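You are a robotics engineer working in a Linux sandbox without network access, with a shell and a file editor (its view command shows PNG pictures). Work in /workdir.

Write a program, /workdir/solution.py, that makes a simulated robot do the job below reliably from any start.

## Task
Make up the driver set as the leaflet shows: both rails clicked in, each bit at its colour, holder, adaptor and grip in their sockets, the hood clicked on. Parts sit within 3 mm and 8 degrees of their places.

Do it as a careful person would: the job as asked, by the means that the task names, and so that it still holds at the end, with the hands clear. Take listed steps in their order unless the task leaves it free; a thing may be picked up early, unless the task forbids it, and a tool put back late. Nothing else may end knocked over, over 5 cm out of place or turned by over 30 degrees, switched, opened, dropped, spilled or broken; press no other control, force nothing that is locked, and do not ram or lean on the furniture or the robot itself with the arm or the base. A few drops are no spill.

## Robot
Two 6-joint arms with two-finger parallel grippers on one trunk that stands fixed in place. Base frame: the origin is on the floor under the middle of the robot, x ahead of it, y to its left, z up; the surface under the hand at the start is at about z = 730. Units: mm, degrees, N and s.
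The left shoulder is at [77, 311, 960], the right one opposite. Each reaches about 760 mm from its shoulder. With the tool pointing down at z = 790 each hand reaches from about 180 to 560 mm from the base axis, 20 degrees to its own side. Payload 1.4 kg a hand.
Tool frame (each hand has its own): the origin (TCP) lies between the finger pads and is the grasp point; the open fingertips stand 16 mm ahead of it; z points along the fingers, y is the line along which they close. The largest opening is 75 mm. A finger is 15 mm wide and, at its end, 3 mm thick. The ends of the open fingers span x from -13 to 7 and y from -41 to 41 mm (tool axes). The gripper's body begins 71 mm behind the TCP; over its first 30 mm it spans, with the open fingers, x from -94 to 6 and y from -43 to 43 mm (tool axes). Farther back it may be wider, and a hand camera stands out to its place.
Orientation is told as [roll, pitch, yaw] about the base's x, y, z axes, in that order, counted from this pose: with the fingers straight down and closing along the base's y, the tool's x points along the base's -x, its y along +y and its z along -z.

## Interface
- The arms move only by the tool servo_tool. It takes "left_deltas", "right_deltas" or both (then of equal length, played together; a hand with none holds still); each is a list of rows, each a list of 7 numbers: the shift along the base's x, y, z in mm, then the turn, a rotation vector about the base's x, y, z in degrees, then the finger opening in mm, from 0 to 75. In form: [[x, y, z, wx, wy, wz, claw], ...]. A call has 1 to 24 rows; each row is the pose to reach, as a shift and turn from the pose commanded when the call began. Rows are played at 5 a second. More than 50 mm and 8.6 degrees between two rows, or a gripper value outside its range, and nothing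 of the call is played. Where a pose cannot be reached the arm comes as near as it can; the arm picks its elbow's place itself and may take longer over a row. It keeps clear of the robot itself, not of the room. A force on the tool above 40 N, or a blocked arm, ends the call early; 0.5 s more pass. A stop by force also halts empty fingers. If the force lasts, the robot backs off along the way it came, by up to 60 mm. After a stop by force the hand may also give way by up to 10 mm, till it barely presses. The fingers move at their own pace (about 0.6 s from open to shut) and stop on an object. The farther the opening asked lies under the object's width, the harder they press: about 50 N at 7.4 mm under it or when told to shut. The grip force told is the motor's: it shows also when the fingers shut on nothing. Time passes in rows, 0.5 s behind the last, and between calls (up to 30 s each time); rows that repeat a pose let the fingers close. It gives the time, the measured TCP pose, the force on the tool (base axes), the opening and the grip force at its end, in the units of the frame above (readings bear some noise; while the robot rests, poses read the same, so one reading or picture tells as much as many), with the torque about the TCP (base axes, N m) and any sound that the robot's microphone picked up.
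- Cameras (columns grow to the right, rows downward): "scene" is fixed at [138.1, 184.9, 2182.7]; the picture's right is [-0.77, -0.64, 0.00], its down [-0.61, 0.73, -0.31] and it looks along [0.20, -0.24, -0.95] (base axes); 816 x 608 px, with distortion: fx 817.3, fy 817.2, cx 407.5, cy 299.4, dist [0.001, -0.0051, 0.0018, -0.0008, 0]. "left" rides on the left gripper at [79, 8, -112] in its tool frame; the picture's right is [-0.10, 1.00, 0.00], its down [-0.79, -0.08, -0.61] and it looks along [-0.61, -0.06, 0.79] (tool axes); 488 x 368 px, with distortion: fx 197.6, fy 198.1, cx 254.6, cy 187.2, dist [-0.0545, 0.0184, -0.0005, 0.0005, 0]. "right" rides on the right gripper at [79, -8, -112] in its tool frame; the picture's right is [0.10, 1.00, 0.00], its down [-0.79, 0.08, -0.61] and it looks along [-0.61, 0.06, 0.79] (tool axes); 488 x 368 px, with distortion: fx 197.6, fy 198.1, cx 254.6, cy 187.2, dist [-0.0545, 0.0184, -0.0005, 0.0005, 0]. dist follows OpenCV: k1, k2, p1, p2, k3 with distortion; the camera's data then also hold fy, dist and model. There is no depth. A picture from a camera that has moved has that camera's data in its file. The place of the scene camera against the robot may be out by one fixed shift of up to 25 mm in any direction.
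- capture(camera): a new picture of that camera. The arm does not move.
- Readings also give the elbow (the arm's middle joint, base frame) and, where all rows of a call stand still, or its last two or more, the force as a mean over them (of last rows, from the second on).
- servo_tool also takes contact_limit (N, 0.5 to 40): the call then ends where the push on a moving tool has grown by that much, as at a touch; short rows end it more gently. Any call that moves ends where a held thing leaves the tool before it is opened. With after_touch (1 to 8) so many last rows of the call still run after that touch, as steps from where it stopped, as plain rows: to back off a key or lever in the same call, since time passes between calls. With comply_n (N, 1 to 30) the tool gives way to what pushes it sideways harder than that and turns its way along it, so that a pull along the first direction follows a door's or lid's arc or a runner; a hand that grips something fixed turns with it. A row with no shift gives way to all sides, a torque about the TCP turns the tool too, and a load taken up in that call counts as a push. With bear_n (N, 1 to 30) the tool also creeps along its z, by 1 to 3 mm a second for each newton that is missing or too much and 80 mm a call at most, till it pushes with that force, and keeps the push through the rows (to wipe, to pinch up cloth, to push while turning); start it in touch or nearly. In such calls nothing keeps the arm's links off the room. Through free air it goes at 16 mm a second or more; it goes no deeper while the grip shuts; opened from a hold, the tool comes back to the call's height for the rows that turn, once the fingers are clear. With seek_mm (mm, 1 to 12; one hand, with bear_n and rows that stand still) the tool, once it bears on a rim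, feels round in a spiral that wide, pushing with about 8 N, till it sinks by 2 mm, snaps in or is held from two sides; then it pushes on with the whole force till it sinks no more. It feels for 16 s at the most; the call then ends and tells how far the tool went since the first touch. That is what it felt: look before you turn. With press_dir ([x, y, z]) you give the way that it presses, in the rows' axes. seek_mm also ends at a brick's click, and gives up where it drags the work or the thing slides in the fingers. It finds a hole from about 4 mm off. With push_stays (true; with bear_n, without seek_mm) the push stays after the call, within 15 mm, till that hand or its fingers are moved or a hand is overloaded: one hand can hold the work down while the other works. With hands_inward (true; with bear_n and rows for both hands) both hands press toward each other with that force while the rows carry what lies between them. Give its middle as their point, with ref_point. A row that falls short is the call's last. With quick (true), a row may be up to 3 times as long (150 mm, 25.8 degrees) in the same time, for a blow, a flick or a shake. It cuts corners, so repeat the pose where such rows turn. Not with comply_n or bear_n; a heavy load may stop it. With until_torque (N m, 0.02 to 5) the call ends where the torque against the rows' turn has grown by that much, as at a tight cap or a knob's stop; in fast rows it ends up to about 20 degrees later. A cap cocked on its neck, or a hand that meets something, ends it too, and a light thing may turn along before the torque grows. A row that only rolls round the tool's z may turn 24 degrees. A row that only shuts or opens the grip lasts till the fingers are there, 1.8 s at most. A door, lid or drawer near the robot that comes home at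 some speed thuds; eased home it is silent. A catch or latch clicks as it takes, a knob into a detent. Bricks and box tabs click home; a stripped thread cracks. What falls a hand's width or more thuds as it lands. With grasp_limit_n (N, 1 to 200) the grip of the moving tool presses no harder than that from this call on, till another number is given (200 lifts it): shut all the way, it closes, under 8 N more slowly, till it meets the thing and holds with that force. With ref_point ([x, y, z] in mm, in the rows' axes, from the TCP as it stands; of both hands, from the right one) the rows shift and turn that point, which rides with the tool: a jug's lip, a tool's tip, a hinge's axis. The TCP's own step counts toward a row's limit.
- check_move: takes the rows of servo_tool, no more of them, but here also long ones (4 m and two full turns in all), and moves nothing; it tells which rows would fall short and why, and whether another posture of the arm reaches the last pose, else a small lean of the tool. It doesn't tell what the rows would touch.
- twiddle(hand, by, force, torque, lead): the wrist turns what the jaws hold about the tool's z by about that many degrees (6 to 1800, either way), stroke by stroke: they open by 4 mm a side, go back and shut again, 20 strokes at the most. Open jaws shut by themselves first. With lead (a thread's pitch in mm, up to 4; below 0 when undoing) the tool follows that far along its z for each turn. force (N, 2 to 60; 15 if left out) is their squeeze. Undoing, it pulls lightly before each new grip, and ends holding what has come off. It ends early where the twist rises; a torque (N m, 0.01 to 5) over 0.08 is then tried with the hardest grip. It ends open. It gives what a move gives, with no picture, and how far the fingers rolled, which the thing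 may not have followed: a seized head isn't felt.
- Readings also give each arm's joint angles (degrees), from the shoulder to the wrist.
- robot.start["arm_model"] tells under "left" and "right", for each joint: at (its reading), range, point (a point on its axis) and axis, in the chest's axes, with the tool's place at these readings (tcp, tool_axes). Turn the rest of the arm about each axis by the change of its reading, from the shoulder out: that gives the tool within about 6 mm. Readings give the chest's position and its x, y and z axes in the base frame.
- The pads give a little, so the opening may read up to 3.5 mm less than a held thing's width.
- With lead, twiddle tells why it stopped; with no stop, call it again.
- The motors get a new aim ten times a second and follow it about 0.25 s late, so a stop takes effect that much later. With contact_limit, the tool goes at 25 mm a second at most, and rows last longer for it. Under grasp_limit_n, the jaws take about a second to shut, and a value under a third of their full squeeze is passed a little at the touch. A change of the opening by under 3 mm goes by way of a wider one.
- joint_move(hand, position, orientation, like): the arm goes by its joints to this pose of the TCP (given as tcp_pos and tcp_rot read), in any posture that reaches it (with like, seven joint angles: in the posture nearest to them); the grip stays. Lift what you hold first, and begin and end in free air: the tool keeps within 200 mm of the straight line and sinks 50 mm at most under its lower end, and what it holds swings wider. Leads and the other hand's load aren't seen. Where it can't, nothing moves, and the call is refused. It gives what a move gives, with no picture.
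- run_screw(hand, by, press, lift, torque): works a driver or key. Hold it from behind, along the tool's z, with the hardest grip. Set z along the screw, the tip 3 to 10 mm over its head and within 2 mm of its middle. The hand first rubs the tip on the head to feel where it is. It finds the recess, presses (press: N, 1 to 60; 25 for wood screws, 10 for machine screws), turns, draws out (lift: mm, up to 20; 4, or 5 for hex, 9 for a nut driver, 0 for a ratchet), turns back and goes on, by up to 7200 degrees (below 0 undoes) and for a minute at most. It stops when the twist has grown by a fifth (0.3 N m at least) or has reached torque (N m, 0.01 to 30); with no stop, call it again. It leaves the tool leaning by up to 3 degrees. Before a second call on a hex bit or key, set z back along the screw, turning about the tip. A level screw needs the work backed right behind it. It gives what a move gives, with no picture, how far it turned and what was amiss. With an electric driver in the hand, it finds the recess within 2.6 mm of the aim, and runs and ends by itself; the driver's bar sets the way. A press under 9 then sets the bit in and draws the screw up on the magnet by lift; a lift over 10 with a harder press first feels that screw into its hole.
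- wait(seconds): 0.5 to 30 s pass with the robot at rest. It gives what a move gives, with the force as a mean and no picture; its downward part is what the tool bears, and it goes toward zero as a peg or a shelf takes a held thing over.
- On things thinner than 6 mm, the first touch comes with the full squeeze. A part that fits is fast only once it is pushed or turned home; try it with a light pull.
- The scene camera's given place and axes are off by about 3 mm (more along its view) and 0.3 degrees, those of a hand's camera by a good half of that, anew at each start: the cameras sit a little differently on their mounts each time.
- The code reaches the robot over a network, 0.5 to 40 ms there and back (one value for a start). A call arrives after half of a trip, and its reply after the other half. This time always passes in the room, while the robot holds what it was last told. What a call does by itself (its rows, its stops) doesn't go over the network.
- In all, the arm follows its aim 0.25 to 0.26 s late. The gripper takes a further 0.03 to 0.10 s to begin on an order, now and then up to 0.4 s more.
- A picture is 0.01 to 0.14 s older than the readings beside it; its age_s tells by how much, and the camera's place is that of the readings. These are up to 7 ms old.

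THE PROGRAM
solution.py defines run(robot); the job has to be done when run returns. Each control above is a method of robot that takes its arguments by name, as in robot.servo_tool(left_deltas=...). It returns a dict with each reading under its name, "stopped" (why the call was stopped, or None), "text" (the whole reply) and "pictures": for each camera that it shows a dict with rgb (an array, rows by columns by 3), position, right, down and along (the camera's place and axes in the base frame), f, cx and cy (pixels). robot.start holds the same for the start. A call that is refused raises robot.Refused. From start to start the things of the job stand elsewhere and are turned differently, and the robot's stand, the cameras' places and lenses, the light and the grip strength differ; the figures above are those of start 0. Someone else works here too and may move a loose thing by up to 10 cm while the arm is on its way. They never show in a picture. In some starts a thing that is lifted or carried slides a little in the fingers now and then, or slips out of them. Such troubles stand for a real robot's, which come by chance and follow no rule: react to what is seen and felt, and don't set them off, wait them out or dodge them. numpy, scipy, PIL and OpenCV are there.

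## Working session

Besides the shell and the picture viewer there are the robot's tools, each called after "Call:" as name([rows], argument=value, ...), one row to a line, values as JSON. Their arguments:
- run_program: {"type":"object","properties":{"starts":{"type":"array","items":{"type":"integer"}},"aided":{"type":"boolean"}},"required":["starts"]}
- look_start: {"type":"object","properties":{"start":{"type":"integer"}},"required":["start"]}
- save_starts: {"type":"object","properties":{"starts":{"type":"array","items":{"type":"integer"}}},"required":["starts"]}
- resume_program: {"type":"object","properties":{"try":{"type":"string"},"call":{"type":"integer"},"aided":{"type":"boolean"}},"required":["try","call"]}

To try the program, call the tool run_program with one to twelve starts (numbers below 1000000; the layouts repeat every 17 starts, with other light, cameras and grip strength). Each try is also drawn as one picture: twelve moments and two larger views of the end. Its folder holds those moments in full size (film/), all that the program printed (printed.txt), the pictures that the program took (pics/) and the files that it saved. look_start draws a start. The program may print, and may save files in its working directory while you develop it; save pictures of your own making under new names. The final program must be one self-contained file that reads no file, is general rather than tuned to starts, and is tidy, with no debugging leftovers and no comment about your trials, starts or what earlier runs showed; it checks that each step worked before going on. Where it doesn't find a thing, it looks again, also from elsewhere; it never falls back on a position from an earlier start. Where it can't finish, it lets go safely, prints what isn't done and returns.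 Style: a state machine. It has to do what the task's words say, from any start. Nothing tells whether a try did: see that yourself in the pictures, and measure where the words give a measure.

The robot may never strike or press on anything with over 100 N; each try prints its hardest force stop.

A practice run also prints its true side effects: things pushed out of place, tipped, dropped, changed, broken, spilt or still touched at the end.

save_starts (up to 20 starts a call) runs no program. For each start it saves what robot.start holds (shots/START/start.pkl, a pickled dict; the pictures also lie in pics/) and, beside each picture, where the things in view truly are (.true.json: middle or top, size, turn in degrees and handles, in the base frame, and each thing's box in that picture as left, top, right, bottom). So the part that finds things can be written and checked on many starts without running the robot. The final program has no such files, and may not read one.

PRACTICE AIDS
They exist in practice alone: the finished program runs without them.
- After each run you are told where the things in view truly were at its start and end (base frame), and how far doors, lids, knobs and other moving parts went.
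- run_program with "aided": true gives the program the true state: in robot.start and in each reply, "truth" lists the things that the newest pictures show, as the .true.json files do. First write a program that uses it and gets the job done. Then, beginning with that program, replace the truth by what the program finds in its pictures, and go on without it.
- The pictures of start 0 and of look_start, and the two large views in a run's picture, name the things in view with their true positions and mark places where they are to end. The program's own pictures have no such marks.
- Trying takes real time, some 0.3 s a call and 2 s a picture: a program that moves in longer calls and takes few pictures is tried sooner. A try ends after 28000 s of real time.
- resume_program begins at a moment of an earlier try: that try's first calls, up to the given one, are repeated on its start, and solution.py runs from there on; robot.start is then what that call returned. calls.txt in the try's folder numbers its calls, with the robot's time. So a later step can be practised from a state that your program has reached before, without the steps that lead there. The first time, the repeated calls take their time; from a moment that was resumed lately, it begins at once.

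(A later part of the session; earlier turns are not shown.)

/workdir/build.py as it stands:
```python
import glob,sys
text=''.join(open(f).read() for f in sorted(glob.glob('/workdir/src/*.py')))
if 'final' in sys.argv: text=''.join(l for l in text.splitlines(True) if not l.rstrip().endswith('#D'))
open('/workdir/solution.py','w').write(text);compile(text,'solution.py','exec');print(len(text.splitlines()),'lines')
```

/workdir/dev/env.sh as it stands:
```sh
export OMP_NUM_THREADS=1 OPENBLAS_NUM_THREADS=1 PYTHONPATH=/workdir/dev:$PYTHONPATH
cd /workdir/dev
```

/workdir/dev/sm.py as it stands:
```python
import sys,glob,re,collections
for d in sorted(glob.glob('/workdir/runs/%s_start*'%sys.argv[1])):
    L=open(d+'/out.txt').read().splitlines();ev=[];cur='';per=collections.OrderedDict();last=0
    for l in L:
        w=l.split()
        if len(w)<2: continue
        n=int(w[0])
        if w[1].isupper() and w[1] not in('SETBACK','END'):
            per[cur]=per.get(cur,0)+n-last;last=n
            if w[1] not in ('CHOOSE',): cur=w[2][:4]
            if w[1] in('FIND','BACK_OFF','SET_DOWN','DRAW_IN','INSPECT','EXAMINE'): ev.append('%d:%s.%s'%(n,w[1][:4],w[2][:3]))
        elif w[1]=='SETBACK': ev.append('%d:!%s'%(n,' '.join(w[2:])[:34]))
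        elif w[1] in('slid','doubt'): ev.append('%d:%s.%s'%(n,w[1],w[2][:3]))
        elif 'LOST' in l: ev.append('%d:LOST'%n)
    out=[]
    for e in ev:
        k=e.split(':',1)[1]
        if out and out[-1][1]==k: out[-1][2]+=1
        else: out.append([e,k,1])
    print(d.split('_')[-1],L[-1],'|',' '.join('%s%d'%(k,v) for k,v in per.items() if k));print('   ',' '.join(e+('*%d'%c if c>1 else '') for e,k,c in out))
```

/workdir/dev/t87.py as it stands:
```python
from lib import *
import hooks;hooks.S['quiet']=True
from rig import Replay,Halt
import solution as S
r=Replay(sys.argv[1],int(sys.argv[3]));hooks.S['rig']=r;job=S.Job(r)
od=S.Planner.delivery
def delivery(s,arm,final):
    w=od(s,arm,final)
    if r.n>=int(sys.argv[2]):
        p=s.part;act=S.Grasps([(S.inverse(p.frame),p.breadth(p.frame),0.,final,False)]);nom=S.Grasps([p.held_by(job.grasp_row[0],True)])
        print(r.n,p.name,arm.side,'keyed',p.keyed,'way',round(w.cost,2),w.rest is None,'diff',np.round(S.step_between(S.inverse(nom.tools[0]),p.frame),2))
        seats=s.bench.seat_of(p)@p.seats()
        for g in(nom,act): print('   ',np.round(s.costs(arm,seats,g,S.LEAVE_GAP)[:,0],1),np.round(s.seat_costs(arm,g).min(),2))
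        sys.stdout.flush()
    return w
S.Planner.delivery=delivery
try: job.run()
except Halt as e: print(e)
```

```bash
cd /workdir && cat src/70_plan.py && cat src/80_hands.py
```

```text
# ---------------------------------------------------------------------------------------------
# Planning: which hand takes a part how, and where it is put down if it has to be taken anew.
# ---------------------------------------------------------------------------------------------

PICK_GAP, LEAVE_GAP = 6.5, 3.5              # how far each finger stands off a part
TIGHT_GAP = 1.5                             # what will do at the seat for a grasp that has turned out a little off
DETOUR, DEAD_END = 6.0, 200.0               # the cost of putting a part down, and of not getting on from there
DRAWING, HOOK = 5.0, 6.0                    # the cost of drawing a part nearer, and how deep fingers hook behind it
NEAREST_FLOOR = 290.0                       # nothing is put down nearer to the robot than this

Way = collections.namedtuple("Way", "cost arm grasp release rest")     # rest is None if it ends in the seat


class Planner:
    """Plans for one part among the things as they stand now."""

    def __init__(self, bench, arms, part):
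        self.bench, self.arms, self.part = bench, arms, part
        self.relief = bench.relief(without=part)

    def costs(self, arm, frames, grasps, gap):
        """How awkward it is to hold the part at each frame (rows) by each grasp (columns)."""
        tools = frames[:, None] @ grasps.tools
        out = np.full(tools.shape[:2], np.inf)
        rows, columns = np.nonzero(tools[..., 2, 2] < -0.35)
        tools = tools[rows, columns]
        room = arm.solve(tools)[1] if len(tools) else np.zeros(0)
        rows, columns, tools, room = (values[room > 0] for values in (rows, columns, tools, room))
        lean = np.degrees(np.arctan2(-tools[:, 2, 0], -tools[:, 2, 2]))
        cost = 5 * (1 - room / 42).clip(0) ** 2 + 8 * (1 - room / 13).clip(0) ** 2 + ((lean - 18) / 28) ** 2
        for some in np.array_split(np.arange(len(tools)), len(tools) // 3000 + 1):
            points = hand_at(opened(tools[some], gap), np.minimum(grasps.widths[columns[some]] + 2 * gap, WIDE_OPEN))
            free = ~self.relief.touches(points, HAND_GRADES).any(1)
            some, near = some[free], self.relief.touches(points[free], HAND_GRADES + 1).sum(1)
            out[rows[some], columns[some]] = cost[some] + 0.5 * np.sqrt(near)
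        return out

    def seat_costs(self, arm, grasps, gaps=(LEAVE_GAP,)):
        """The seats (rows) by each grasp. A foot whose turn is not known needs room to be twisted."""
        seats = self.bench.seat_of(self.part) @ self.part.seats()
        out = np.full((len(seats), len(grasps.rows)), np.inf)
        if grasps.final.any():
            out[:, grasps.final] = np.min([self.costs(arm, seats, grasps.only(grasps.final), gap)
                                           + 1.5 * (LEAVE_GAP - gap) for gap in gaps], axis=0)
        if self.part.lead_in and not self.part.keyed:
            out = 0.6 * out + 0.4 * np.maximum(np.roll(out, 1, 0), np.roll(out, -1, 0))
        return out

    def floors(self, rest):
        """Level poses on open ground at which the part has room to rest like this."""
        outline = carry(rest, self.part.shape.cloud)[:, :2]
        low, high = outline.min(0) - 8, outline.max(0) + 8
        spots = lattice(range(-170, 171, 34), range(-340, 341, 40), [0])
        spots[spots[:, 0] < BOARD_X[0], 2] = -BOARD_THICK
        frames = self.bench.board.frame @ level_poses(spots, range(0, 360, 30))
        patch = lattice(*(np.linspace(a, b, int((b - a) / 5) + 2) for a, b in zip(low, high)), [0])
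        rise = self.relief.under(carry_each(frames, patch)) - frames[:, 2:3, 3]
        frames = frames[(np.abs(rise) < 1).all(1) & (frames[:, 0, 3] > NEAREST_FLOOR)]
        central = self.bench.on_board(0, 0) * (0.8, 0.5, 1)
        return frames[np.argsort(np.linalg.norm(frames[:, :3, 3] - central, axis=1), kind="stable")[:420]]

    def detours(self, firsts, stages, regrasps):
        """Poses to let the part go at, how it rests then, and for each arm's grasps the cost of all that follows."""
        floors = [self.floors(rest) for rest, _ in stages]
        rests, releases = (np.concatenate([floor @ stage[k] for floor, stage in zip(floors, stages)]) for k in (0, 1))
        releases = shifted(releases, EZ)
        extra = DETOUR + 4 * np.abs(rests - releases)[:, :3, :3].max((1, 2))
        plain = self.part.grasps.only(self.part.grasps.plain)
        takes = {arm: self.costs(arm, rests, plain, PICK_GAP) + plain.costs for arm in self.arms}
        puts = {arm: self.costs(arm, releases, plain, LEAVE_GAP) for arm in self.arms if regrasps > 1}
        ahead = {arm: self.seat_costs(arm, plain).min(0) for arm in self.arms}
        for _ in range(regrasps):
            left = extra + np.min([(takes[arm] + ahead[arm]).min(1, initial=DEAD_END) for arm in self.arms], axis=0)
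            ahead = {arm: np.minimum(ahead[arm], (puts[arm] + left[:, None]).min(0)) for arm in puts}
        return releases, rests, {arm: self.costs(arm, releases, grasps, LEAVE_GAP) + left[:, None]
                                 for arm, grasps in firsts.items()}

    def best_way(self, firsts, spent, stages):
        """The cheapest way into the seat that begins with one of these grasps."""
        best, level = None, [stage for stage in stages if stage[0][2, 2] > 0.9] or stages
        for regrasps, good_enough in ((0, DETOUR + 5), (1, 2 * DETOUR + 14), (3, 0)):
            if regrasps:
                releases, rests, tables = self.detours(firsts, level if regrasps == 1 else stages, regrasps)
            else:
                releases = self.bench.seat_of(self.part) @ self.part.seats()
                gaps = (LEAVE_GAP, TIGHT_GAP) if self.part.on_hand else (LEAVE_GAP,)
                rests, tables = [None] * len(releases), {arm: self.seat_costs(arm, firsts[arm], gaps) for arm in firsts}
            for arm, table in tables.items():
                total = table + spent[arm]
                if total.min(initial=np.inf) < (best.cost if best else np.inf):
                    row, column = np.unravel_index(total.argmin(), total.shape)
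                    best = Way(total.min(), arm, column, releases[row], rests[row])
            if best and best.cost < good_enough:
                break
        return best

    def pick(self):
        """The arm and the grasp with which to take the part from where it rests, if there are any."""
        grasps, choices, firsts, spent = self.part.grasps, {}, {}, {}
        for arm in self.arms:
            cost = self.costs(arm, self.part.frame[None], grasps, PICK_GAP)[0] + grasps.costs + arm.parked * 0.7
            for side, tool in self.part.misses:
                cost += 3 * (side == arm.side) * (np.abs(grasps.tools - tool)[:, :3, :3].max((1, 2)) < 0.25)
            chosen = np.isfinite(cost) & (np.argsort(np.argsort(cost)) < 200)
            if chosen.any():
                choices[arm], spent[arm] = grasps.only(chosen).rows, cost[chosen]
                firsts[arm] = Grasps(self.part.held_by(row[0], row[3]) for row in choices[arm])
        way = self.best_way(firsts, spent, self.part.stages()) if firsts else None
        self.way = way  #D
        return way and (way.arm, choices[way.arm][way.grasp])

    def pick_costs(self, frames):
        """How awkward it is at best to take the part from each of these poses."""
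        grasps = self.part.grasps
        return np.min([(self.costs(arm, frames, grasps, PICK_GAP) + grasps.costs).min(1) for arm in self.arms], axis=0)

    def stroke(self):
        """How shut fingers, hooked behind a lying part, draw it to where it is far easier to take:
        the arm, its pose on the part and the shift."""
        part, best = self.part, None
        hold, along = part.lie()
        if part.askew or abs(along[2]) > 0.5:
            return None
        bar = self.pick_costs(part.frame[None])[0] + 2 * len(part.misses) - DRAWING * (1 + part.strokes)
        skin, across = carry(part.frame, part.shape.skin), unit(np.cross(along, EZ))
        away = across * np.sign(across[0])
        edge = np.r_[hold[:2], skin[:, 2].max()] + away * ((skin - hold) @ away).max()

        def is_free(shift):
            under = self.relief.under(np.vstack([part.centre, skin]) + np.linspace(0, shift, 40)[:, None])
            return np.abs(np.r_[under[:, 0], under.max()] - skin[:, 2].min()).max() < 2

        shifts = np.array(list(filter(is_free, -np.outer((10, 16, 25, 45, 70, 95, 120), away))) if bar > 2 else [])
        if not len(shifts):
            return None
        paths = shifted(np.tile(part.frame, (5, len(shifts), 1, 1)), np.linspace(0 * shifts, shifts, 5))
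        ahead = self.pick_costs(paths[-1]) + np.linalg.norm(shifts, axis=1) / 70
        for arm, lean, roll in itertools.product(self.arms, range(46, 63, 4), (90, -90)):
            axes, tip = tool_axes(azimuth(away), lean, roll), edge + away * (HOOK * np.tan(np.radians(lean)) + 3)
            tool = pose(tip - HOOK * EZ - axes @ (0, -np.sign(axes[2, 1]) * TIP_THICK, TIP), axes)
            touch = Grasps([(inverse(part.frame) @ tool, 0.0, 0.0, False, False)])
            on_the_way = self.costs(arm, np.concatenate(paths), touch, 0.0).reshape(5, -1).max(0)
            total = ahead + 0.3 * on_the_way + (lean / 45) ** 2
            if total.min() < bar:
                bar, best = total.min(), (arm, touch.tools[0], shifts[total.argmin()])
        return best

    def delivery(self, arm, final):
        """Where to take the part that this arm holds. If all else fails, it is laid down as it hangs."""
        part, hanging = self.part, pose(axes=(arm.true @ self.part.frame)[:3, :3])
        firsts = {arm: Grasps([(inverse(part.frame), part.breadth(part.frame), 0.0, final, False)])}
        hand = hand_at(hanging @ firsts[arm].tools, [arm.opening + 2 * LEAVE_GAP])[0] - 4 * EZ
        hanging[2, 3] = -np.vstack([hand, carry(hanging, part.shape.cloud)])[:, 2].min()
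        return (self.best_way(firsts, {arm: 0.0}, part.stages())
                or self.best_way(firsts, {arm: 0.0}, [(hanging, hanging)]))

    def twists(self, arm):
        """Steps by which the held part can be twisted in its hole: first the way with more room, then back."""
        frame, angles = arm.true @ self.part.frame, np.arange(8, 57, 8)
        grasp = Grasps([(inverse(self.part.frame), self.part.width, 0.0, True, False)])
        rooms = []
        for sense in (1, -1):
            frames = frame @ level_poses([(0, 0, 0)], sense * angles)
            rooms.append((int(np.cumprod(np.isfinite(self.costs(arm, frames, grasp, 0.0)[:, 0])).sum()), sense))
        (less, _), (more, sense) = sorted(rooms)
        return [8 * sense] * more + [-8 * sense] * (more + min(less, 7 - more))


# ---------------------------------------------------------------------------------------------
# Moves over the bench. One hand works at a time; the other waits at its own side.
# ---------------------------------------------------------------------------------------------

LEVEL = 80.0                                # over the board: higher than any part stands
FLOOR_PUSH = 4.0                            # keeps a fingertip on the floor
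RUN_IN = 18.0                               # the last stretch to a grasp, which runs between the pads


class Hands:
    def __init__(self, robot, bench):
        self.bench = bench
        self.arms = [Arm(robot, "left"), Arm(robot, "right")]

    def lack(self, arm, tools):
        """How much higher the hand would have to be at each pose to pass over everything with its load."""
        points = hand_at(tools, [WIDE_OPEN if arm.load is None else arm.opening])
        if arm.load is not None:
            points = np.concatenate([points, carry_each(tools @ arm.load.frame, arm.load.shape.cloud)], axis=1)
        ground = self.bench.ground
        floor = np.maximum(ground.grades[(3, *ground.cells(points))], self.bench.top + LEVEL)
        return (floor - points[..., 2]).max(1).clip(0)

    def way_out(self, arm, tool):
        """The poses by which a hand leaves this one for free air, if it isn't there yet."""
        if self.lack(arm, tool[None])[0] < 8:
            return [tool]
        clear = shifted(tool, RUN_IN * (upward(tool) if arm.load is None else EZ))
        return [clear, shifted(clear, EZ * self.lack(arm, clear[None])[0])]

    def rise(self, arm):
        way = self.way_out(arm, arm.true)
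        if len(way) > 1:
            arm.move(way, RISING)

    def descend(self, arm, tool):
        clear, over = (self.way_out(arm, tool) * 2)[:2]
        arm.move([shifted(clear, EZ * max(over[2, 3] - clear[2, 3] - 14, 0)), clear, tool], SINKING)

    def travel(self, arm, tool, claw=None):
        """Takes a hand through free air to above this pose. There its camera is calibrated, if it is not yet."""
        for other in self.arms:
            if other is not arm:
                self.park(other)
        self.cross(arm, self.way_out(arm, tool)[-1], claw)
        if arm.mount_match < 0.7 and arm.load is None:
            self.bench.calibrate(arm)
            if claw != arm.claw:
                arm.set_claw(claw)

    def cross(self, arm, goal, claw):
        self.rise(arm)
        first, last = arm.solve(np.array([arm.true, goal]))[0]
        between = np.linspace(first, last, int(np.abs(last - first).max() / 10) + 3)
        frames = shifted(arm.chain.forward(between), arm.sag.shift)
        lack = self.lack(arm, frames)
        lack = np.maximum(lack[1:-1], 0.6 * np.maximum(lack[2:], lack[:-2]))
        arm.move(list(shifted(frames[1:-1], np.outer(lack, EZ))) + [goal], CROSSING, claw)

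    def park(self, arm):
        if not arm.parked:
            heading = np.copysign(30, arm.chain.shoulder[1])
            place = arm.chain.shoulder * (1, 1, 0) + turn(EZ * heading) @ (270, 0, self.bench.top + 210)
            self.cross(arm, pose(place, tool_axes(heading, 0)), None if arm.load else WIDE_OPEN)
            arm.parked = True

    def look_at(self, point, height=105.0, roll=0.0, aside=0.0):
        """Looks at a point from as steep as can be, or that much aside, with the hand that does so best.
        Tells which it was."""
        options = []
        for arm, lean, beyond in itertools.product(self.arms, (12, 22, 32, 42), (25, -15, -60, -110)):
            heading = azimuth(point - arm.chain.shoulder)
            axes = tool_axes(heading, lean, roll)
            offset = turn(EZ * heading) @ EX * beyond + axes[:, 0] * (aside, aside, 0)
            tool = pose(point + axes[:, 2] * height / axes[2, 2] + offset, axes)
            cost = lean - 0.4 * beyond + 6 * arm.parked + length(point - arm.chain.shoulder) / 15
            options.append((cost + 20 * max(25 - arm.solve(self.way_out(arm, tool)[-1])[1], 0), arm, tool))
        _, arm, tool = min(options, key=lambda option: option[0])
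        self.travel(arm, tool, WIDE_OPEN)
        return arm if self.bench.look(arm) else None

    @staticmethod
    def feel_floor(arm, place):
        """Lowers the hand till a fingertip bears on the floor, and slides it along there to this place."""
        for _ in range(5):
            height = arm.true[2, 3]
            arm.press(arm.true[:3, 3], (0, 0, min(place[2] - height - 1, -2.5), 0, 0, 0), FLOOR_PUSH)
            log("  floor", arm.true[2, 3] - height, arm.true[2, 3] - place[2], arm.force)  #D
            if arm.true[2, 3] > height - 1.5:
                break
        slide = (place - arm.true[:3, 3])[:2]
        if length(slide) > 2:
            arm.press(arm.true[:3, 3], np.r_[slide, 0, 0, 0, 0], FLOOR_PUSH)

    def align(self, arm, goal, point, weights, near, looks):
        """Looks and trims till a point of the tool is where the goal has it. Tells how far off it may still be."""
        for _ in range(looks):
            self.bench.look(arm, survey=False)
            tip, wish = carry(arm.true, point), step_between(arm.true, goal())
            wish[:3] = carry(goal(), point) - tip
            log("  align", wish, length(weights @ wish))  #D
            left = arm.trim(tip, wish, weights, near)
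            if length(weights @ wish) < 5 * near:
                break
        return left
```

```bash
cd /workdir && . dev/env.sh && timeout 400 python3 t87.py 039_start150 885 895 2>&1 | tail -15 | cut -c1-220
```

```text
diverged at 260: joint_move, was capture
```

```bash
cd /workdir && python3 build.py && cp -r src src_v031
```

```text
2573 lines
```

Call:
run_program(starts=[158,159,160,161,162,163,164,165,166,167,168,169], aided=true)

```text
start 158: the program ran to its end; ended at 880 s after 575 calls; force stops 0; side effects: none; picture: runs/040_start158/film.png
truly, at the start (base frame, mm): red collar bit middle [560.0, 180.0, 765.0], turned -90.0 degrees; orange collar bit middle [500.0, 140.0, 765.0], turned -90.0 degrees; yellow collar bit middle [560.0, 100.0, 765.0], turned -90.0 degrees; green collar bit middle [500.0, 220.0, 765.0], turned -90.0 degrees; blue collar bit middle [500.0, 100.0, 765.0], turned -90.0 degrees; purple collar bit middle [560.0, 140.0, 765.0], turned -90.0 degrees; pink collar bit middle [500.0, 180.0, 765.0], turned -90.0 degrees; white collar bit middle [560.0, 220.0, 765.0], turned -90.0 degrees; silver bit holder middle [485.0, -315.0, 767.0], turned -90.0 degrees; gold socket adaptor middle [386.0, -280.0, 752.0], turned 68.0 degrees; stubby grip middle [440.0, -424.0, 765.0], turned -9.0 degrees; bit rail middle [674.0, -15.0, 747.0], turned 30.0 degrees; bit rail middle [667.0, -236.0, 747.0], turned -88.0 degrees; clear hood middle [576.0, -318.0, 770.0], turned -105.0 degrees; driver case middle [520.0, -80.0, 749.0], turned -90.0 degrees; driver set board middle [560.0, -80.0, 742.0], turned -90.0 degrees
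truly, at the end (base frame, mm): red collar bit middle [527.0, 0.0, 773.0], turned -150.0 degrees; orange collar bit middle [526.0, -22.0, 773.0], turned -91.0 degrees; yellow collar bit middle [526.0, -44.0, 773.0], turned -150.0 degrees; green collar bit middle [526.0, -66.0, 773.0], turned -31.0 degrees; blue collar bit middle [526.0, -94.0, 773.0], turned -150.0 degrees; purple collar bit middle [526.0, -116.0, 773.0], turned -150.0 degrees; pink collar bit middle [526.0, -138.0, 773.0], turned -150.0 degrees; white collar bit middle [526.0, -160.0, 773.0], turned -150.0 degrees; silver bit holder middle [502.0, -20.0, 773.0], turned -30.0 degrees; gold socket adaptor middle [502.0, -80.0, 768.0], turned 91.0 degrees; stubby grip middle [502.0, -140.0, 771.0], turned -100.0 degrees; bit rail middle [526.0, -33.0, 753.0], turned 90.0 degrees; bit rail middle [526.0, -127.0, 753.0], turned -90.0 degrees; clear hood middle [514.0, -80.0, 776.0], turned -90.0 degrees; blue plug middle [508.0, 622.0, 736.0], turned -90.0 degrees
The set is made up.

start 159: the program ran to its end; ended at 700 s after 467 calls; force stops 0; side effects: none; picture: runs/040_start159/film.png
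truly, at the start (base frame, mm): red collar bit middle [510.0, 130.0, 765.0], turned -90.0 degrees; orange collar bit middle [450.0, 90.0, 765.0], turned -90.0 degrees; yellow collar bit middle [510.0, 50.0, 765.0], turned -90.0 degrees; green collar bit middle [450.0, 170.0, 765.0], turned -90.0 degrees; blue collar bit middle [450.0, 50.0, 765.0], turned -90.0 degrees; purple collar bit middle [510.0, 90.0, 765.0], turned -90.0 degrees; pink collar bit middle [450.0, 130.0, 765.0], turned -90.0 degrees; white collar bit middle [510.0, 170.0, 765.0], turned -90.0 degrees; silver bit holder middle [435.0, -365.0, 767.0], turned -90.0 degrees; gold socket adaptor middle [375.0, -226.0, 762.0], turned -145.0 degrees; stubby grip middle [476.0, -443.0, 765.0], turned 98.0 degrees; bit rail middle [599.0, 26.0, 747.0], turned 125.0 degrees; bit rail middle [596.0, -180.0, 747.0], turned 165.0 degrees; clear hood middle [530.0, -385.0, 770.0], turned -90.0 degrees; blue plug middle [458.0, 572.0, 736.0], turned -90.0 degrees; slip printer middle [625.0, 640.0, 794.0], turned -90.0 degrees
truly, at the end (base frame, mm): red collar bit middle [476.0, -51.0, 773.0], turned 149.0 degrees; orange collar bit middle [476.0, -73.0, 773.0], turned 31.0 degrees; yellow collar bit middle [476.0, -95.0, 773.0], turned -30.0 degrees; green collar bit middle [476.0, -117.0, 773.0], turned -28.0 degrees; blue collar bit middle [476.0, -145.0, 773.0], turned -30.0 degrees; purple collar bit middle [476.0, -167.0, 773.0], turned -30.0 degrees; pink collar bit middle [476.0, -189.0, 773.0], turned -30.0 degrees; white collar bit middle [476.0, -211.0, 773.0], turned -90.0 degrees; silver bit holder middle [452.0, -71.0, 773.0], turned -31.0 degrees; gold socket adaptor middle [452.0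, -131.0, 768.0], turned 149.0 degrees; stubby grip middle [452.0, -191.0, 771.0], turned 89.0 degrees; bit rail middle [476.0, -84.0, 753.0], turned 90.0 degrees; bit rail middle [476.0, -178.0, 753.0], turned -90.0 degrees; clear hood middle [464.0, -131.0, 776.0], turned 90.0 degrees; driver case middle [469.0, -131.0, 749.0], turned -90.0 degrees; slip printer middle [625.0, 640.0, 794.0], turned -90.0 degrees
The set is made up.

start 160: the program ran to its end; ended at 787 s after 502 calls; force stops 0; side effects: none; picture: runs/040_start160/film.png
truly, at the start (base frame, mm): red collar bit middle [510.0, 280.0, 765.0], turned -90.0 degrees; orange collar bit middle [450.0, 240.0, 765.0], turned -90.0 degrees; yellow collar bit middle [510.0, 200.0, 765.0], turned -90.0 degrees; green collar bit middle [450.0, 320.0, 765.0], turned -90.0 degrees; blue collar bit middle [450.0, 200.0, 765.0], turned -90.0 degrees; purple collar bit middle [510.0, 240.0, 765.0], turned -90.0 degrees; pink collar bit middle [450.0, 280.0, 765.0], turned -90.0 degrees; white collar bit middle [510.0, 320.0, 765.0], turned -90.0 degrees; silver bit holder middle [435.0, -215.0, 767.0], turned -90.0 degrees; gold socket adaptor middle [413.0, -173.0, 762.0], turned -117.0 degrees; stubby grip middle [437.0, -410.0, 740.0], turned -2.0 degrees; bit rail middle [644.0, 75.0, 747.0], turned 66.0 degrees; bit rail middle [620.0, -106.0, 747.0], turned 58.0 degrees; clear hood middle [587.0, -283.0, 770.0], turned -46.0 degrees; driver case middle [470.0, 20.0, 749.0], turned -90.0 degrees; driver set board middle [510.0, 20.0, 742.0], turned -90.0 degrees
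truly, at the end (base frame, mm): red collar bit middle [476.0, 99.0, 773.0], turned 89.0 degrees; orange collar bit middle [476.0, 77.0, 773.0], turned 90.0 degrees; yellow collar bit middle [476.0, 55.0, 773.0], turned 150.0 degrees; green collar bit middle [476.0, 33.0, 773.0], turned -90.0 degrees; blue collar bit middle [476.0, 5.0, 773.0], turned -91.0 degrees; purple collar bit middle [476.0, -17.0, 773.0], turned 149.0 degrees; pink collar bit middle [476.0, -39.0, 773.0], turned -88.0 degrees; white collar bit middle [476.0, -61.0, 773.0], turned 148.0 degrees; silver bit holder middle [452.0, 79.0, 773.0], turned -31.0 degrees; gold socket adaptor middle [452.0, 19.0, 768.0], turned 152.0 degrees; stubby grip middle [453.0, -41.0, 771.0], turned -39.0 degrees; bit rail middle [476.0, 66.0, 753.0], turned 90.0 degrees; bit rail middle [476.0, -28.0, 753.0], turned 90.0 degrees; clear hood middle [464.0, 19.0, 776.0], turned 90.0 degrees
The set is made up.

start 161: the program ran to its end; ended at 1205 s after 652 calls; force stops 0; side effects: none; picture: runs/040_start161/film.png
truly, at the start (base frame, mm): red collar bit middle [510.0, 180.0, 765.0], turned -90.0 degrees; orange collar bit middle [450.0, 140.0, 765.0], turned -90.0 degrees; yellow collar bit middle [510.0, 100.0, 765.0], turned -90.0 degrees; green collar bit middle [450.0, 220.0, 765.0], turned -90.0 degrees; blue collar bit middle [450.0, 100.0, 765.0], turned -90.0 degrees; purple collar bit middle [510.0, 140.0, 765.0], turned -90.0 degrees; pink collar bit middle [450.0, 180.0, 765.0], turned -90.0 degrees; white collar bit middle [510.0, 220.0, 765.0], turned -90.0 degrees; silver bit holder middle [435.0, -315.0, 767.0], turned -90.0 degrees; gold socket adaptor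 middle [457.0, -231.0, 762.0], turned -36.0 degrees; stubby grip middle [379.0, -408.0, 765.0], turned 50.0 degrees; bit rail middle [673.0, -21.0, 738.0], turned -92.0 degrees; bit rail middle [605.0, -118.0, 747.0], turned -56.0 degrees; clear hood middle [530.0, -335.0, 770.0], turned -90.0 degrees; driver case middle [470.0, -80.0, 749.0], turned -90.0 degrees; driver set board middle [510.0, -80.0, 742.0], turned -90.0 degrees
truly, at the end (base frame, mm): red collar bit middle [477.0, 1.0, 773.0], turned -29.0 degrees; orange collar bit middle [477.0, -21.0, 773.0], turned -151.0 degrees; yellow collar bit middle [477.0, -43.0, 773.0], turned -89.0 degrees; green collar bit middle [477.0, -65.0, 773.0], turned -150.0 degrees; blue collar bit middle [477.0, -94.0, 773.0], turned -28.0 degrees; purple collar bit middle [477.0, -116.0, 773.0], turned -30.0 degrees; pink collar bit middle [477.0, -138.0, 773.0], turned -90.0 degrees; white collar bit middle [477.0, -159.0, 773.0], turned -151.0 degrees; silver bit holder middle [439.0, -317.0, 767.0], turned -61.0 degrees; gold socket adaptor middle [457.0, -231.0, 762.0], turned -36.0 degrees; stubby grip middle [379.0, -408.0, 765.0], turned 50.0 degrees; bit rail middle [477.0, -127.0, 753.0], turned -90.0 degrees; bit rail middle [477.0, -33.0, 753.0], turned 90.0 degrees; clear hood middle [530.0, -335.0, 770.0], turned -90.0 degrees; blue plug middle [458.0, 622.0, 736.0], turned -90.0 degrees; slip printer middle [625.0, 690.0, 794.0], turned -90.0 degrees
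Not in place: holder, adaptor, grip, hood

start 162: the program ran to its end; ended at 727 s after 489 calls; force stops 0; side effects: none; picture: runs/040_start162/film.png
truly, at the start (base frame, mm): red collar bit middle [510.0, 230.0, 765.0], turned -90.0 degrees; orange collar bit middle [450.0, 190.0, 765.0], turned -90.0 degrees; yellow collar bit middle [510.0, 150.0, 765.0], turned -90.0 degrees; green collar bit middle [450.0, 270.0, 765.0], turned -90.0 degrees; blue collar bit middle [450.0, 150.0, 765.0], turned -90.0 degrees; purple collar bit middle [510.0, 190.0, 765.0], turned -90.0 degrees; pink collar bit middle [450.0, 230.0, 765.0], turned -90.0 degrees; white collar bit middle [510.0, 270.0, 765.0], turned -90.0 degrees; silver bit holder middle [435.0, -265.0, 767.0], turned -90.0 degrees; gold socket adaptor middle [414.0, -235.0, 762.0], turned 89.0 degrees; stubby grip middle [468.0, -409.0, 765.0], turned -9.0 degrees; bit rail middle [614.0, 68.0, 747.0], turned 159.0 degrees; bit rail middle [618.0, -46.0, 747.0], turned 7.0 degrees; clear hood middle [559.0, -312.0, 770.0], turned -70.0 degrees; driver case middle [470.0, -30.0, 749.0], turned -90.0 degrees; driver set board middle [510.0, -30.0, 742.0], turned -90.0 degrees
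truly, at the end (base frame, mm): red collar bit middle [476.0, 49.0, 773.0], turned 90.0 degrees; orange collar bit middle [476.0, 27.0, 773.0], turned -92.0 degrees; yellow collar bit middle [476.0, 5.0, 773.0], turned -90.0 degrees; green collar bit middle [476.0, -17.0, 773.0], turned -89.0 degrees; blue collar bit middle [476.0, -45.0, 773.0], turned 150.0 degrees; purple collar bit middle [476.0, -67.0, 773.0], turned -92.0 degrees; pink collar bit middle [476.0, -89.0, 773.0], turned 150.0 degrees; white collar bit middle [476.0, -111.0, 773.0], turned -149.0 degrees; silver bit holder middle [452.0, 29.0, 773.0], turned -150.0 degrees; gold socket adaptor middle [452.0, -31.0, 768.0], turned 154.0 degrees; stubby grip middle [452.0, -91.0, 771.0], turned 79.0 degrees; bit rail middle [476.0, -78.0, 753.0], turned 90.0 degrees; bit rail middle [476.0, 16.0, 753.0], turned 90.0 degrees; clear hood middle [464.0, -31.0, 776.0], turned 90.0 degrees; blue plug middle [458.0, 672.0, 736.0], turned -90.0 degrees
The set is made up.

start 163: the program ran to its end; ended at 807 s after 555 calls; force stops 0; side effects: none; picture: runs/040_start163/film.png
truly, at the start (base frame, mm): red collar bit middle [510.0, 230.0, 765.0], turned -90.0 degrees; orange collar bit middle [450.0, 190.0, 765.0], turned -90.0 degrees; yellow collar bit middle [510.0, 150.0, 765.0], turned -90.0 degrees; green collar bit middle [450.0, 270.0, 765.0], turned -90.0 degrees; blue collar bit middle [450.0, 150.0, 765.0], turned -90.0 degrees; purple collar bit middle [510.0, 190.0, 765.0], turned -90.0 degrees; pink collar bit middle [450.0, 230.0, 765.0], turned -90.0 degrees; white collar bit middle [510.0, 270.0, 765.0], turned -90.0 degrees; silver bit holder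 middle [435.0, -265.0, 767.0], turned -90.0 degrees; gold socket adaptor middle [414.0, -212.0, 762.0], turned 146.0 degrees; stubby grip middle [485.0, -425.0, 765.0], turned 3.0 degrees; bit rail middle [638.0, 40.0, 747.0], turned 0.0 degrees; bit rail middle [619.0, -193.0, 747.0], turned 94.0 degrees; clear hood middle [596.0, -338.0, 770.0], turned 2.0 degrees; driver case middle [470.0, -30.0, 749.0], turned -90.0 degrees; driver set board middle [510.0, -30.0, 742.0], turned -90.0 degrees
truly, at the end (base frame, mm): red collar bit middle [476.0, 50.0, 773.0], turned 88.0 degrees; orange collar bit middle [476.0, 28.0, 773.0], turned -89.0 degrees; yellow collar bit middle [476.0, 6.0, 773.0], turned -90.0 degrees; green collar bit middle [476.0, -16.0, 773.0], turned -88.0 degrees; blue collar bit middle [477.0, -44.0, 773.0], turned -151.0 degrees; purple collar bit middle [476.0, -66.0, 773.0], turned 148.0 degrees; pink collar bit middle [476.0, -88.0, 773.0], turned -90.0 degrees; white collar bit middle [476.0, -110.0, 773.0], turned -151.0 degrees; silver bit holder middle [452.0, 30.0, 773.0], turned -151.0 degrees; gold socket adaptor middle [452.0, -30.0, 768.0], turned 90.0 degrees; stubby grip middle [453.0, -90.0, 771.0], turned -35.0 degrees; bit rail middle [476.0, 17.0, 753.0], turned -90.0 degrees; bit rail middle [476.0, -77.0, 753.0], turned 90.0 degrees; clear hood middle [464.0, -30.0, 776.0], turned 90.0 degrees; blue plug middle [458.0, 672.0, 736.0], turned -90.0 degrees
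The set is made up.

start 164: the program ran to its end; ended at 713 s after 483 calls; force stops 0; side effects: none; picture: runs/040_start164/film.png
truly, at the start (base frame, mm): red collar bit middle [510.0, 280.0, 765.0], turned -90.0 degrees; orange collar bit middle [450.0, 240.0, 765.0], turned -90.0 degrees; yellow collar bit middle [510.0, 200.0, 765.0], turned -90.0 degrees; green collar bit middle [450.0, 320.0, 765.0], turned -90.0 degrees; blue collar bit middle [450.0, 200.0, 765.0], turned -90.0 degrees; purple collar bit middle [510.0, 240.0, 765.0], turned -90.0 degrees; pink collar bit middle [450.0, 280.0, 765.0], turned -90.0 degrees; white collar bit middle [510.0, 320.0, 765.0], turned -90.0 degrees; silver bit holder middle [435.0, -215.0, 767.0], turned -90.0 degrees; gold socket adaptor middle [391.0, -97.0, 762.0], turned 104.0 degrees; stubby grip middle [389.0, -304.0, 765.0], turned -168.0 degrees; bit rail middle [572.0, 124.0, 747.0], turned -132.0 degrees; bit rail middle [593.0, -62.0, 747.0], turned -22.0 degrees; clear hood middle [556.0, -258.0, 770.0], turned -49.0 degrees; driver case middle [470.0, 20.0, 749.0], turned -90.0 degrees; driver set board middle [510.0, 20.0, 742.0], turned -90.0 degrees
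truly, at the end (base frame, mm): red collar bit middle [476.0, 99.0, 773.0], turned -149.0 degrees; orange collar bit middle [476.0, 77.0, 773.0], turned 90.0 degrees; yellow collar bit middle [476.0, 55.0, 773.0], turned 150.0 degrees; green collar bit middle [477.0, 33.0, 773.0], turned 151.0 degrees; blue collar bit middle [476.0, 5.0, 773.0], turned -90.0 degrees; purple collar bit middle [476.0, -17.0, 773.0], turned 151.0 degrees; pink collar bit middle [476.0, -39.0, 773.0], turned -90.0 degrees; white collar bit middle [476.0, -61.0, 773.0], turned 149.0 degrees; silver bit holder middle [452.0, 79.0, 773.0], turned 32.0 degrees; gold socket adaptor middle [452.0, 19.0, 768.0], turned 151.0 degrees; stubby grip middle [452.0, -41.0, 771.0], turned -99.0 degrees; bit rail middle [476.0, 66.0, 753.0], turned 90.0 degrees; bit rail middle [476.0, -28.0, 753.0], turned -90.0 degrees; clear hood middle [464.0, 19.0, 776.0], turned 90.0 degrees; blue plug middle [458.0, 722.0, 736.0], turned -90.0 degrees
The set is made up.

start 165: the program ran to its end; ended at 981 s after 568 calls; force stops 0; side effects: none; picture: runs/040_start165/film.png
truly, at the start (base frame, mm): red collar bit middle [560.0, 280.0, 765.0], turned -90.0 degrees; orange collar bit middle [500.0, 240.0, 765.0], turned -90.0 degrees; yellow collar bit middle [560.0, 200.0, 765.0], turned -90.0 degrees; green collar bit middle [500.0, 320.0, 765.0], turned -90.0 degrees; blue collar bit middle [500.0, 200.0, 765.0], turned -90.0 degrees; purple collar bit middle [560.0, 240.0, 765.0], turned -90.0 degrees; pink collar bit middle [500.0, 280.0, 765.0], turned -90.0 degrees; white collar bit middle [560.0, 320.0, 765.0], turned -90.0 degrees; silver bit holder middle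 [485.0, -215.0, 767.0], turned -90.0 degrees; gold socket adaptor middle [463.0, -152.0, 762.0], turned 39.0 degrees; stubby grip middle [535.0, -356.0, 765.0], turned -14.0 degrees; bit rail middle [689.0, 104.0, 747.0], turned -113.0 degrees; bit rail middle [686.0, -68.0, 747.0], turned 32.0 degrees; clear hood middle [637.0, -237.0, 770.0], turned 179.0 degrees; blue plug middle [508.0, 722.0, 736.0], turned -90.0 degrees
truly, at the end (base frame, mm): red collar bit middle [526.0, 99.0, 773.0], turned -88.0 degrees; orange collar bit middle [526.0, 77.0, 773.0], turned -90.0 degrees; yellow collar bit middle [526.0, 55.0, 773.0], turned -90.0 degrees; green collar bit middle [527.0, 33.0, 773.0], turned -90.0 degrees; blue collar bit middle [526.0, 5.0, 773.0], turned -150.0 degrees; purple collar bit middle [527.0, -17.0, 773.0], turned -90.0 degrees; pink collar bit middle [526.0, -39.0, 773.0], turned 150.0 degrees; white collar bit middle [526.0, -61.0, 773.0], turned -149.0 degrees; silver bit holder middle [502.0, 79.0, 773.0], turned -30.0 degrees; gold socket adaptor middle [502.0, 19.0, 768.0], turned 148.0 degrees; stubby grip middle [503.0, -41.0, 771.0], turned 54.0 degrees; bit rail middle [526.0, -28.0, 753.0], turned 90.0 degrees; bit rail middle [526.0, 66.0, 753.0], turned 90.0 degrees; clear hood middle [514.0, 19.0, 776.0], turned -90.0 degrees; blue plug middle [508.0, 722.0, 736.0], turned -90.0 degrees
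The set is made up.

start 166: the program ran to its end; ended at 697 s after 465 calls; force stops 0; side effects: none; picture: runs/040_start166/film.png
truly, at the start (base frame, mm): red collar bit middle [510.0, 180.0, 765.0], turned -90.0 degrees; orange collar bit middle [450.0, 140.0, 765.0], turned -90.0 degrees; yellow collar bit middle [510.0, 100.0, 765.0], turned -90.0 degrees; green collar bit middle [450.0, 220.0, 765.0], turned -90.0 degrees; blue collar bit middle [450.0, 100.0, 765.0], turned -90.0 degrees; purple collar bit middle [510.0, 140.0, 765.0], turned -90.0 degrees; pink collar bit middle [450.0, 180.0, 765.0], turned -90.0 degrees; white collar bit middle [510.0, 220.0, 765.0], turned -90.0 degrees; silver bit holder middle [435.0, -315.0, 767.0], turned -90.0 degrees; gold socket adaptor middle [472.0, -270.0, 762.0], turned 19.0 degrees; stubby grip middle [348.0, -383.0, 755.0], turned 115.0 degrees; bit rail middle [578.0, 41.0, 747.0], turned -84.0 degrees; bit rail middle [589.0, -127.0, 747.0], turned -54.0 degrees; clear hood middle [542.0, -310.0, 770.0], turned 80.0 degrees; driver case middle [470.0, -80.0, 749.0], turned -90.0 degrees; driver set board middle [510.0, -80.0, 742.0], turned -90.0 degrees
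truly, at the end (base frame, mm): red collar bit middle [476.0, -1.0, 773.0], turned -29.0 degrees; orange collar bit middle [476.0, -23.0, 773.0], turned -91.0 degrees; yellow collar bit middle [476.0, -45.0, 773.0], turned 150.0 degrees; green collar bit middle [476.0, -67.0, 773.0], turned -150.0 degrees; blue collar bit middle [476.0, -95.0, 773.0], turned -89.0 degrees; purple collar bit middle [476.0, -117.0, 773.0], turned -29.0 degrees; pink collar bit middle [476.0, -139.0, 773.0], turned -90.0 degrees; white collar bit middle [476.0, -161.0, 773.0], turned -149.0 degrees; silver bit holder middle [452.0, -21.0, 773.0], turned -91.0 degrees; gold socket adaptor middle [452.0, -81.0, 768.0], turned 33.0 degrees; stubby grip middle [452.0, -141.0, 771.0], turned 25.0 degrees; bit rail middle [476.0, -34.0, 753.0], turned -90.0 degrees; bit rail middle [476.0, -128.0, 753.0], turned 90.0 degrees; clear hood middle [464.0, -81.0, 776.0], turned 90.0 degrees; blue plug middle [458.0, 622.0, 736.0], turned -90.0 degrees
The set is made up.

start 167: the program ran to its end; ended at 906 s after 586 calls; force stops 0; side effects: none; picture: runs/040_start167/film.png
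truly, at the start (base frame, mm): red collar bit middle [560.0, 130.0, 765.0], turned -90.0 degrees; orange collar bit middle [500.0, 90.0, 765.0], turned -90.0 degrees; yellow collar bit middle [560.0, 50.0, 765.0], turned -90.0 degrees; green collar bit middle [500.0, 170.0, 765.0], turned -90.0 degrees; blue collar bit middle [500.0, 50.0, 765.0], turned -90.0 degrees; purple collar bit middle [560.0, 90.0, 765.0], turned -90.0 degrees; pink collar bit middle [500.0, 130.0, 765.0], turned -90.0 degrees; white collar bit middle [560.0, 170.0, 765.0], turned -90.0 degrees; silver bit holder middle [485.0, -365.0, 767.0], turned -90.0 degrees; gold socket adaptor middle [469.0, -262.0, 762.0], turned -38.0 degrees; stubby grip middle [478.0, -485.0, 765.0], turned -172.0 degrees; bit rail middle [728.0, -113.0, 738.0], turned -99.0 degrees; bit rail middle [591.0, -157.0, 747.0], turned -91.0 degrees; clear hood middle [609.0, -332.0, 770.0], turned -14.0 degrees; driver case middle [520.0, -130.0, 749.0], turned -90.0 degrees; driver set board middle [560.0, -130.0, 742.0], turned -90.0 degrees
truly, at the end (base frame, mm): red collar bit middle [526.0, -51.0, 773.0], turned -149.0 degrees; orange collar bit middle [526.0, -73.0, 773.0], turned -28.0 degrees; yellow collar bit middle [526.0, -95.0, 773.0], turned -30.0 degrees; green collar bit middle [526.0, -117.0, 773.0], turned -150.0 degrees; blue collar bit middle [526.0, -145.0, 773.0], turned -90.0 degrees; purple collar bit middle [526.0, -167.0, 773.0], turned -90.0 degrees; pink collar bit middle [526.0, -189.0, 773.0], turned -89.0 degrees; white collar bit middle [526.0, -211.0, 773.0], turned -32.0 degrees; silver bit holder middle [502.0, -71.0, 773.0], turned -152.0 degrees; gold socket adaptor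 middle [502.0, -131.0, 768.0], turned -90.0 degrees; stubby grip middle [503.0, -191.0, 771.0], turned -84.0 degrees; bit rail middle [526.0, -178.0, 753.0], turned -90.0 degrees; bit rail middle [526.0, -84.0, 753.0], turned -90.0 degrees; clear hood middle [514.0, -131.0, 776.0], turned 90.0 degrees; blue plug middle [508.0, 572.0, 736.0], turned -90.0 degrees; driver case middle [519.0, -131.0, 749.0], turned -90.0 degrees
The set is made up.

start 168: the program ran to its end; ended at 872 s after 590 calls; force stops 0; side effects: none; picture: runs/040_start168/film.png
truly, at the start (base frame, mm): red collar bit middle [510.0, 130.0, 765.0], turned -90.0 degrees; orange collar bit middle [450.0, 90.0, 765.0], turned -90.0 degrees; yellow collar bit middle [510.0, 50.0, 765.0], turned -90.0 degrees; green collar bit middle [450.0, 170.0, 765.0], turned -90.0 degrees; blue collar bit middle [450.0, 50.0, 765.0], turned -90.0 degrees; purple collar bit middle [510.0, 90.0, 765.0], turned -90.0 degrees; pink collar bit middle [450.0, 130.0, 765.0], turned -90.0 degrees; white collar bit middle [510.0, 170.0, 765.0], turned -90.0 degrees; silver bit holder middle [435.0, -365.0, 767.0], turned -90.0 degrees; gold socket adaptor middle [477.0, -288.0, 762.0], turned -147.0 degrees; stubby grip middle [390.0, -457.0, 765.0], turned 102.0 degrees; bit rail middle [643.0, -64.0, 747.0], turned -132.0 degrees; bit rail middle [663.0, -157.0, 743.0], turned 104.0 degrees; clear hood middle [596.0, -366.0, 770.0], turned 66.0 degrees; driver case middle [470.0, -130.0, 749.0], turned -90.0 degrees; blue plug middle [458.0, 572.0, 736.0], turned -90.0 degrees
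truly, at the end (base frame, mm): red collar bit middle [476.0, -51.0, 773.0], turned -30.0 degrees; orange collar bit middle [476.0, -73.0, 773.0], turned -28.0 degrees; yellow collar bit middle [476.0, -95.0, 773.0], turned -30.0 degrees; green collar bit middle [476.0, -117.0, 773.0], turned -30.0 degrees; blue collar bit middle [476.0, -145.0, 773.0], turned -90.0 degrees; purple collar bit middle [476.0, -167.0, 773.0], turned -29.0 degrees; pink collar bit middle [476.0, -189.0, 773.0], turned -30.0 degrees; white collar bit middle [476.0, -211.0, 773.0], turned -30.0 degrees; silver bit holder middle [452.0, -71.0, 773.0], turned -30.0 degrees; gold socket adaptor middle [452.0, -131.0, 768.0], turned 150.0 degrees; stubby grip middle [453.0, -191.0, 771.0], turned -168.0 degrees; bit rail middle [476.0, -178.0, 753.0], turned -90.0 degrees; bit rail middle [476.0, -84.0, 753.0], turned -90.0 degrees; clear hood middle [464.0, -131.0, 776.0], turned 90.0 degrees; driver case middle [469.0, -131.0, 749.0], turned -90.0 degrees; slip printer middle [625.0, 640.0, 794.0], turned -90.0 degrees
The set is made up.

start 169: the program ran to its end; ended at 794 s after 523 calls; force stops 0; side effects: none; picture: runs/040_start169/film.png
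truly, at the start (base frame, mm): red collar bit middle [510.0, 280.0, 765.0], turned -90.0 degrees; orange collar bit middle [450.0, 240.0, 765.0], turned -90.0 degrees; yellow collar bit middle [510.0, 200.0, 765.0], turned -90.0 degrees; green collar bit middle [450.0, 320.0, 765.0], turned -90.0 degrees; blue collar bit middle [450.0, 200.0, 765.0], turned -90.0 degrees; purple collar bit middle [510.0, 240.0, 765.0], turned -90.0 degrees; pink collar bit middle [450.0, 280.0, 765.0], turned -90.0 degrees; white collar bit middle [510.0, 320.0, 765.0], turned -90.0 degrees; silver bit holder middle [435.0, -215.0, 767.0], turned -90.0 degrees; gold socket adaptor middle [405.0, -183.0, 762.0], turned 144.0 degrees; stubby grip middle [480.0, -302.0, 765.0], turned -69.0 degrees; bit rail middle [630.0, 47.0, 747.0], turned -61.0 degrees; bit rail middle [585.0, -111.0, 747.0], turned 129.0 degrees; clear hood middle [590.0, -268.0, 770.0], turned 84.0 degrees; blue plug middle [458.0, 722.0, 736.0], turned -90.0 degrees; slip printer middle [625.0, 790.0, 794.0], turned -90.0 degrees
truly, at the end (base frame, mm): red collar bit middle [476.0, 99.0, 773.0], turned 89.0 degrees; orange collar bit middle [477.0, 77.0, 773.0], turned 90.0 degrees; yellow collar bit middle [477.0, 55.0, 773.0], turned 151.0 degrees; green collar bit middle [476.0, 33.0, 773.0], turned -91.0 degrees; blue collar bit middle [476.0, 5.0, 773.0], turned -151.0 degrees; purple collar bit middle [476.0, -17.0, 773.0], turned 150.0 degrees; pink collar bit middle [476.0, -39.0, 773.0], turned -90.0 degrees; white collar bit middle [476.0, -61.0, 773.0], turned 151.0 degrees; silver bit holder middle [452.0, 79.0, 773.0], turned -31.0 degrees; gold socket adaptor middle [452.0, 19.0, 768.0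], turned -91.0 degrees; stubby grip middle [453.0, -41.0, 771.0], turned -20.0 degrees; bit rail middle [476.0, 66.0, 753.0], turned -90.0 degrees; bit rail middle [476.0, -28.0, 753.0], turned -90.0 degrees; clear hood middle [464.0, 19.0, 776.0], turned 90.0 degrees
The set is made up.
```

```bash
cd /workdir && . dev/env.sh && cat show.sh 2>/dev/null; python3 sm.py 040 2>&1 | cut -c1-200 | tail -50
```

```text
#!/bin/bash
# show.sh RUN from to : compact log
awk -v a=$2 -v b=$3 '$1>=a && $1<=b' /workdir/runs/$1/out.txt | grep -v -E 'CHOOSE|look . +m (0.[6-9].|1.00) n [0-9]* a 0 +$' | sed -E 's/  +/ /g; s/([ [-])0\.([0-9])/\1.\2/g; s/ a 0//; s/TRUE-EST/TE/' | cut -c1-140
start158 575 END cpu 97 real 1289 | None23 adap69 rail95 red37 oran37 yell66 gree28 blue28 purp21 pink30 whit30 hold29 grip44 hood36
    23:FIND.ada 43:doubt.rai 53:SET_.rai 65:doubt.rai*2 100:slid.rai 103:SET_.rai 114:doubt.rai 181:slid.ora 194:BACK.ora 236:BACK.yel 504:SET_.gri 537:INSP.hoo 543:doubt.hoo*2
start159 467 END cpu 74 real 1096 | None23 rail67 red27 oran66 yell23 gree24 blue24 purp22 pink23 whit32 hold31 adap44 grip26 hood33
    27:doubt.rai 62:EXAM.rai 66:doubt.rai*2 128:slid.ora 138:BACK.ora 265:slid.pur 398:slid.ada 432:INSP.hoo 438:doubt.hoo*2 449:slid.hoo
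start160 502 END cpu 98 real 1223 | None23 rail97 red26 oran23 yell21 gree25 blue23 purp25 pink34 whit32 hold29 adap40 grip61 hood41
    25:doubt.rai 37:slid.rai 39:SET_.rai 51:doubt.rai*2 90:SET_.rai 101:doubt.rai 366:slid.ada 420:SET_.gri 459:INSP.hoo 469:doubt.hoo 476:slid.hoo
start161 652 END cpu 261 real 1600 | None23 rail180 hold215 red30 oran23 yell29 gree29 blue27 purp30 pink33 whit32
    25:doubt.rai 38:SET_.rai 49:doubt.rai*2 91:slid.rai 94:SET_.rai 106:doubt.rai 115:SET_.rai 116:!the hand fell short 122:SET_.rai 123:!the hand fell short 129:SET_.rai 155:doubt.hol 155:FIND.hol 20
start162 489 END cpu 89 real 1127 | None23 grip78 rail61 red31 oran27 yell28 gree25 blue26 purp24 pink27 whit28 hold27 adap41 hood41
    23:doubt.ada 23:FIND.gri 37:doubt.ada 45:doubt.rai*2 329:slid.hol 356:slid.ada*2 412:BACK.gri*2 446:INSP.hoo 454:doubt.hoo 463:slid.hoo
start163 555 END cpu 94 real 1203 | None23 grip76 rail104 red25 oran30 yell24 gree27 blue29 purp40 pink21 whit43 hold29 adap39 hood43
    23:FIND.gri 28:doubt.rai*2 88:SET_.rai 96:FIND.rai 100:doubt.rai 284:BACK.pur 312:slid.pin 448:SET_.gri 468:slid.gri 478:BACK.gri*2 510:INSP.hoo 520:doubt.hoo 527:slid.hoo
start164 483 END cpu 82 real 1106 | None23 rail52 red23 oran22 yell32 gree34 blue31 purp36 pink25 whit35 hold42 adap45 grip32 hood49
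    26:doubt.rai*2 83:slid.red 110:slid.ora 134:slid.yel 261:slid.pin 432:INSP.hoo 442:doubt.hoo 448:slid.hoo*2
start165 568 END cpu 181 real 1452 | None23 grip38 rail144 hood42 red34 oran25 yell32 gree22 blue32 purp24 pink35 whit34 hold32 adap49
    23:FIND.gri 25:EXAM.rai 28:doubt.rai*3 54:slid.rai 57:SET_.rai 66:FIND.rai 107:doubt.rai 107:doubt.hoo 142:FIND.hoo 146:doubt.rai 402:INSP.whi 526:INSP.hoo 536:doubt.hoo
start166 465 END cpu 78 real 1068 | None23 rail83 red30 oran25 yell27 gree28 blue34 purp26 pink33 whit23 hold26 adap44 grip24 hood37
    27:doubt.rai 37:slid.rai 39:SET_.rai 52:doubt.rai*2 89:slid.rai 111:doubt.yel 171:slid.yel 203:slid.gre 227:slid.blu 368:slid.ada 426:INSP.hoo 434:doubt.hoo
start167 586 END cpu 128 real 1417 | None23 rail137 red32 oran25 yell26 gree31 blue28 purp26 pink20 whit98 hold29 adap39 grip29 hood41
    23:FIND.rai 27:doubt.rai 37:slid.rai 39:SET_.rai 49:doubt.rai*2 93:slid.rai*2 96:SET_.rai 114:doubt.rai 122:SET_.rai 134:doubt.rai 360:SET_.whi 387:slid.whi 387:SET_.whi 456:slid.hol 527:slid.gri 
start168 590 END cpu 119 real 1394 | None23 rail101 red31 oran33 yell32 gree29 blue24 purp36 pink27 whit33 hold28 adap46 grip28 hood117
    25:doubt.rai*2 25:FIND.rai 27:EXAM.rai 29:doubt.rai*2 43:!the jaws are empty 45:FIND.rai 49:doubt.rai 61:slid.rai 65:SET_.rai 75:doubt.rai*2 174:slid.ora 258:slid.blu 471:INSP.hoo 479:doubt.hoo 49
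start169 523 END cpu 83 real 1202 | None23 rail92 red26 oran34 yell34 gree36 blue27 purp33 pink33 whit31 hold25 adap58 grip29 hood40
    27:doubt.rai 46:SET_.rai 57:doubt.rai*2 414:BACK.ada 481:INSP.hoo 491:doubt.hoo
```

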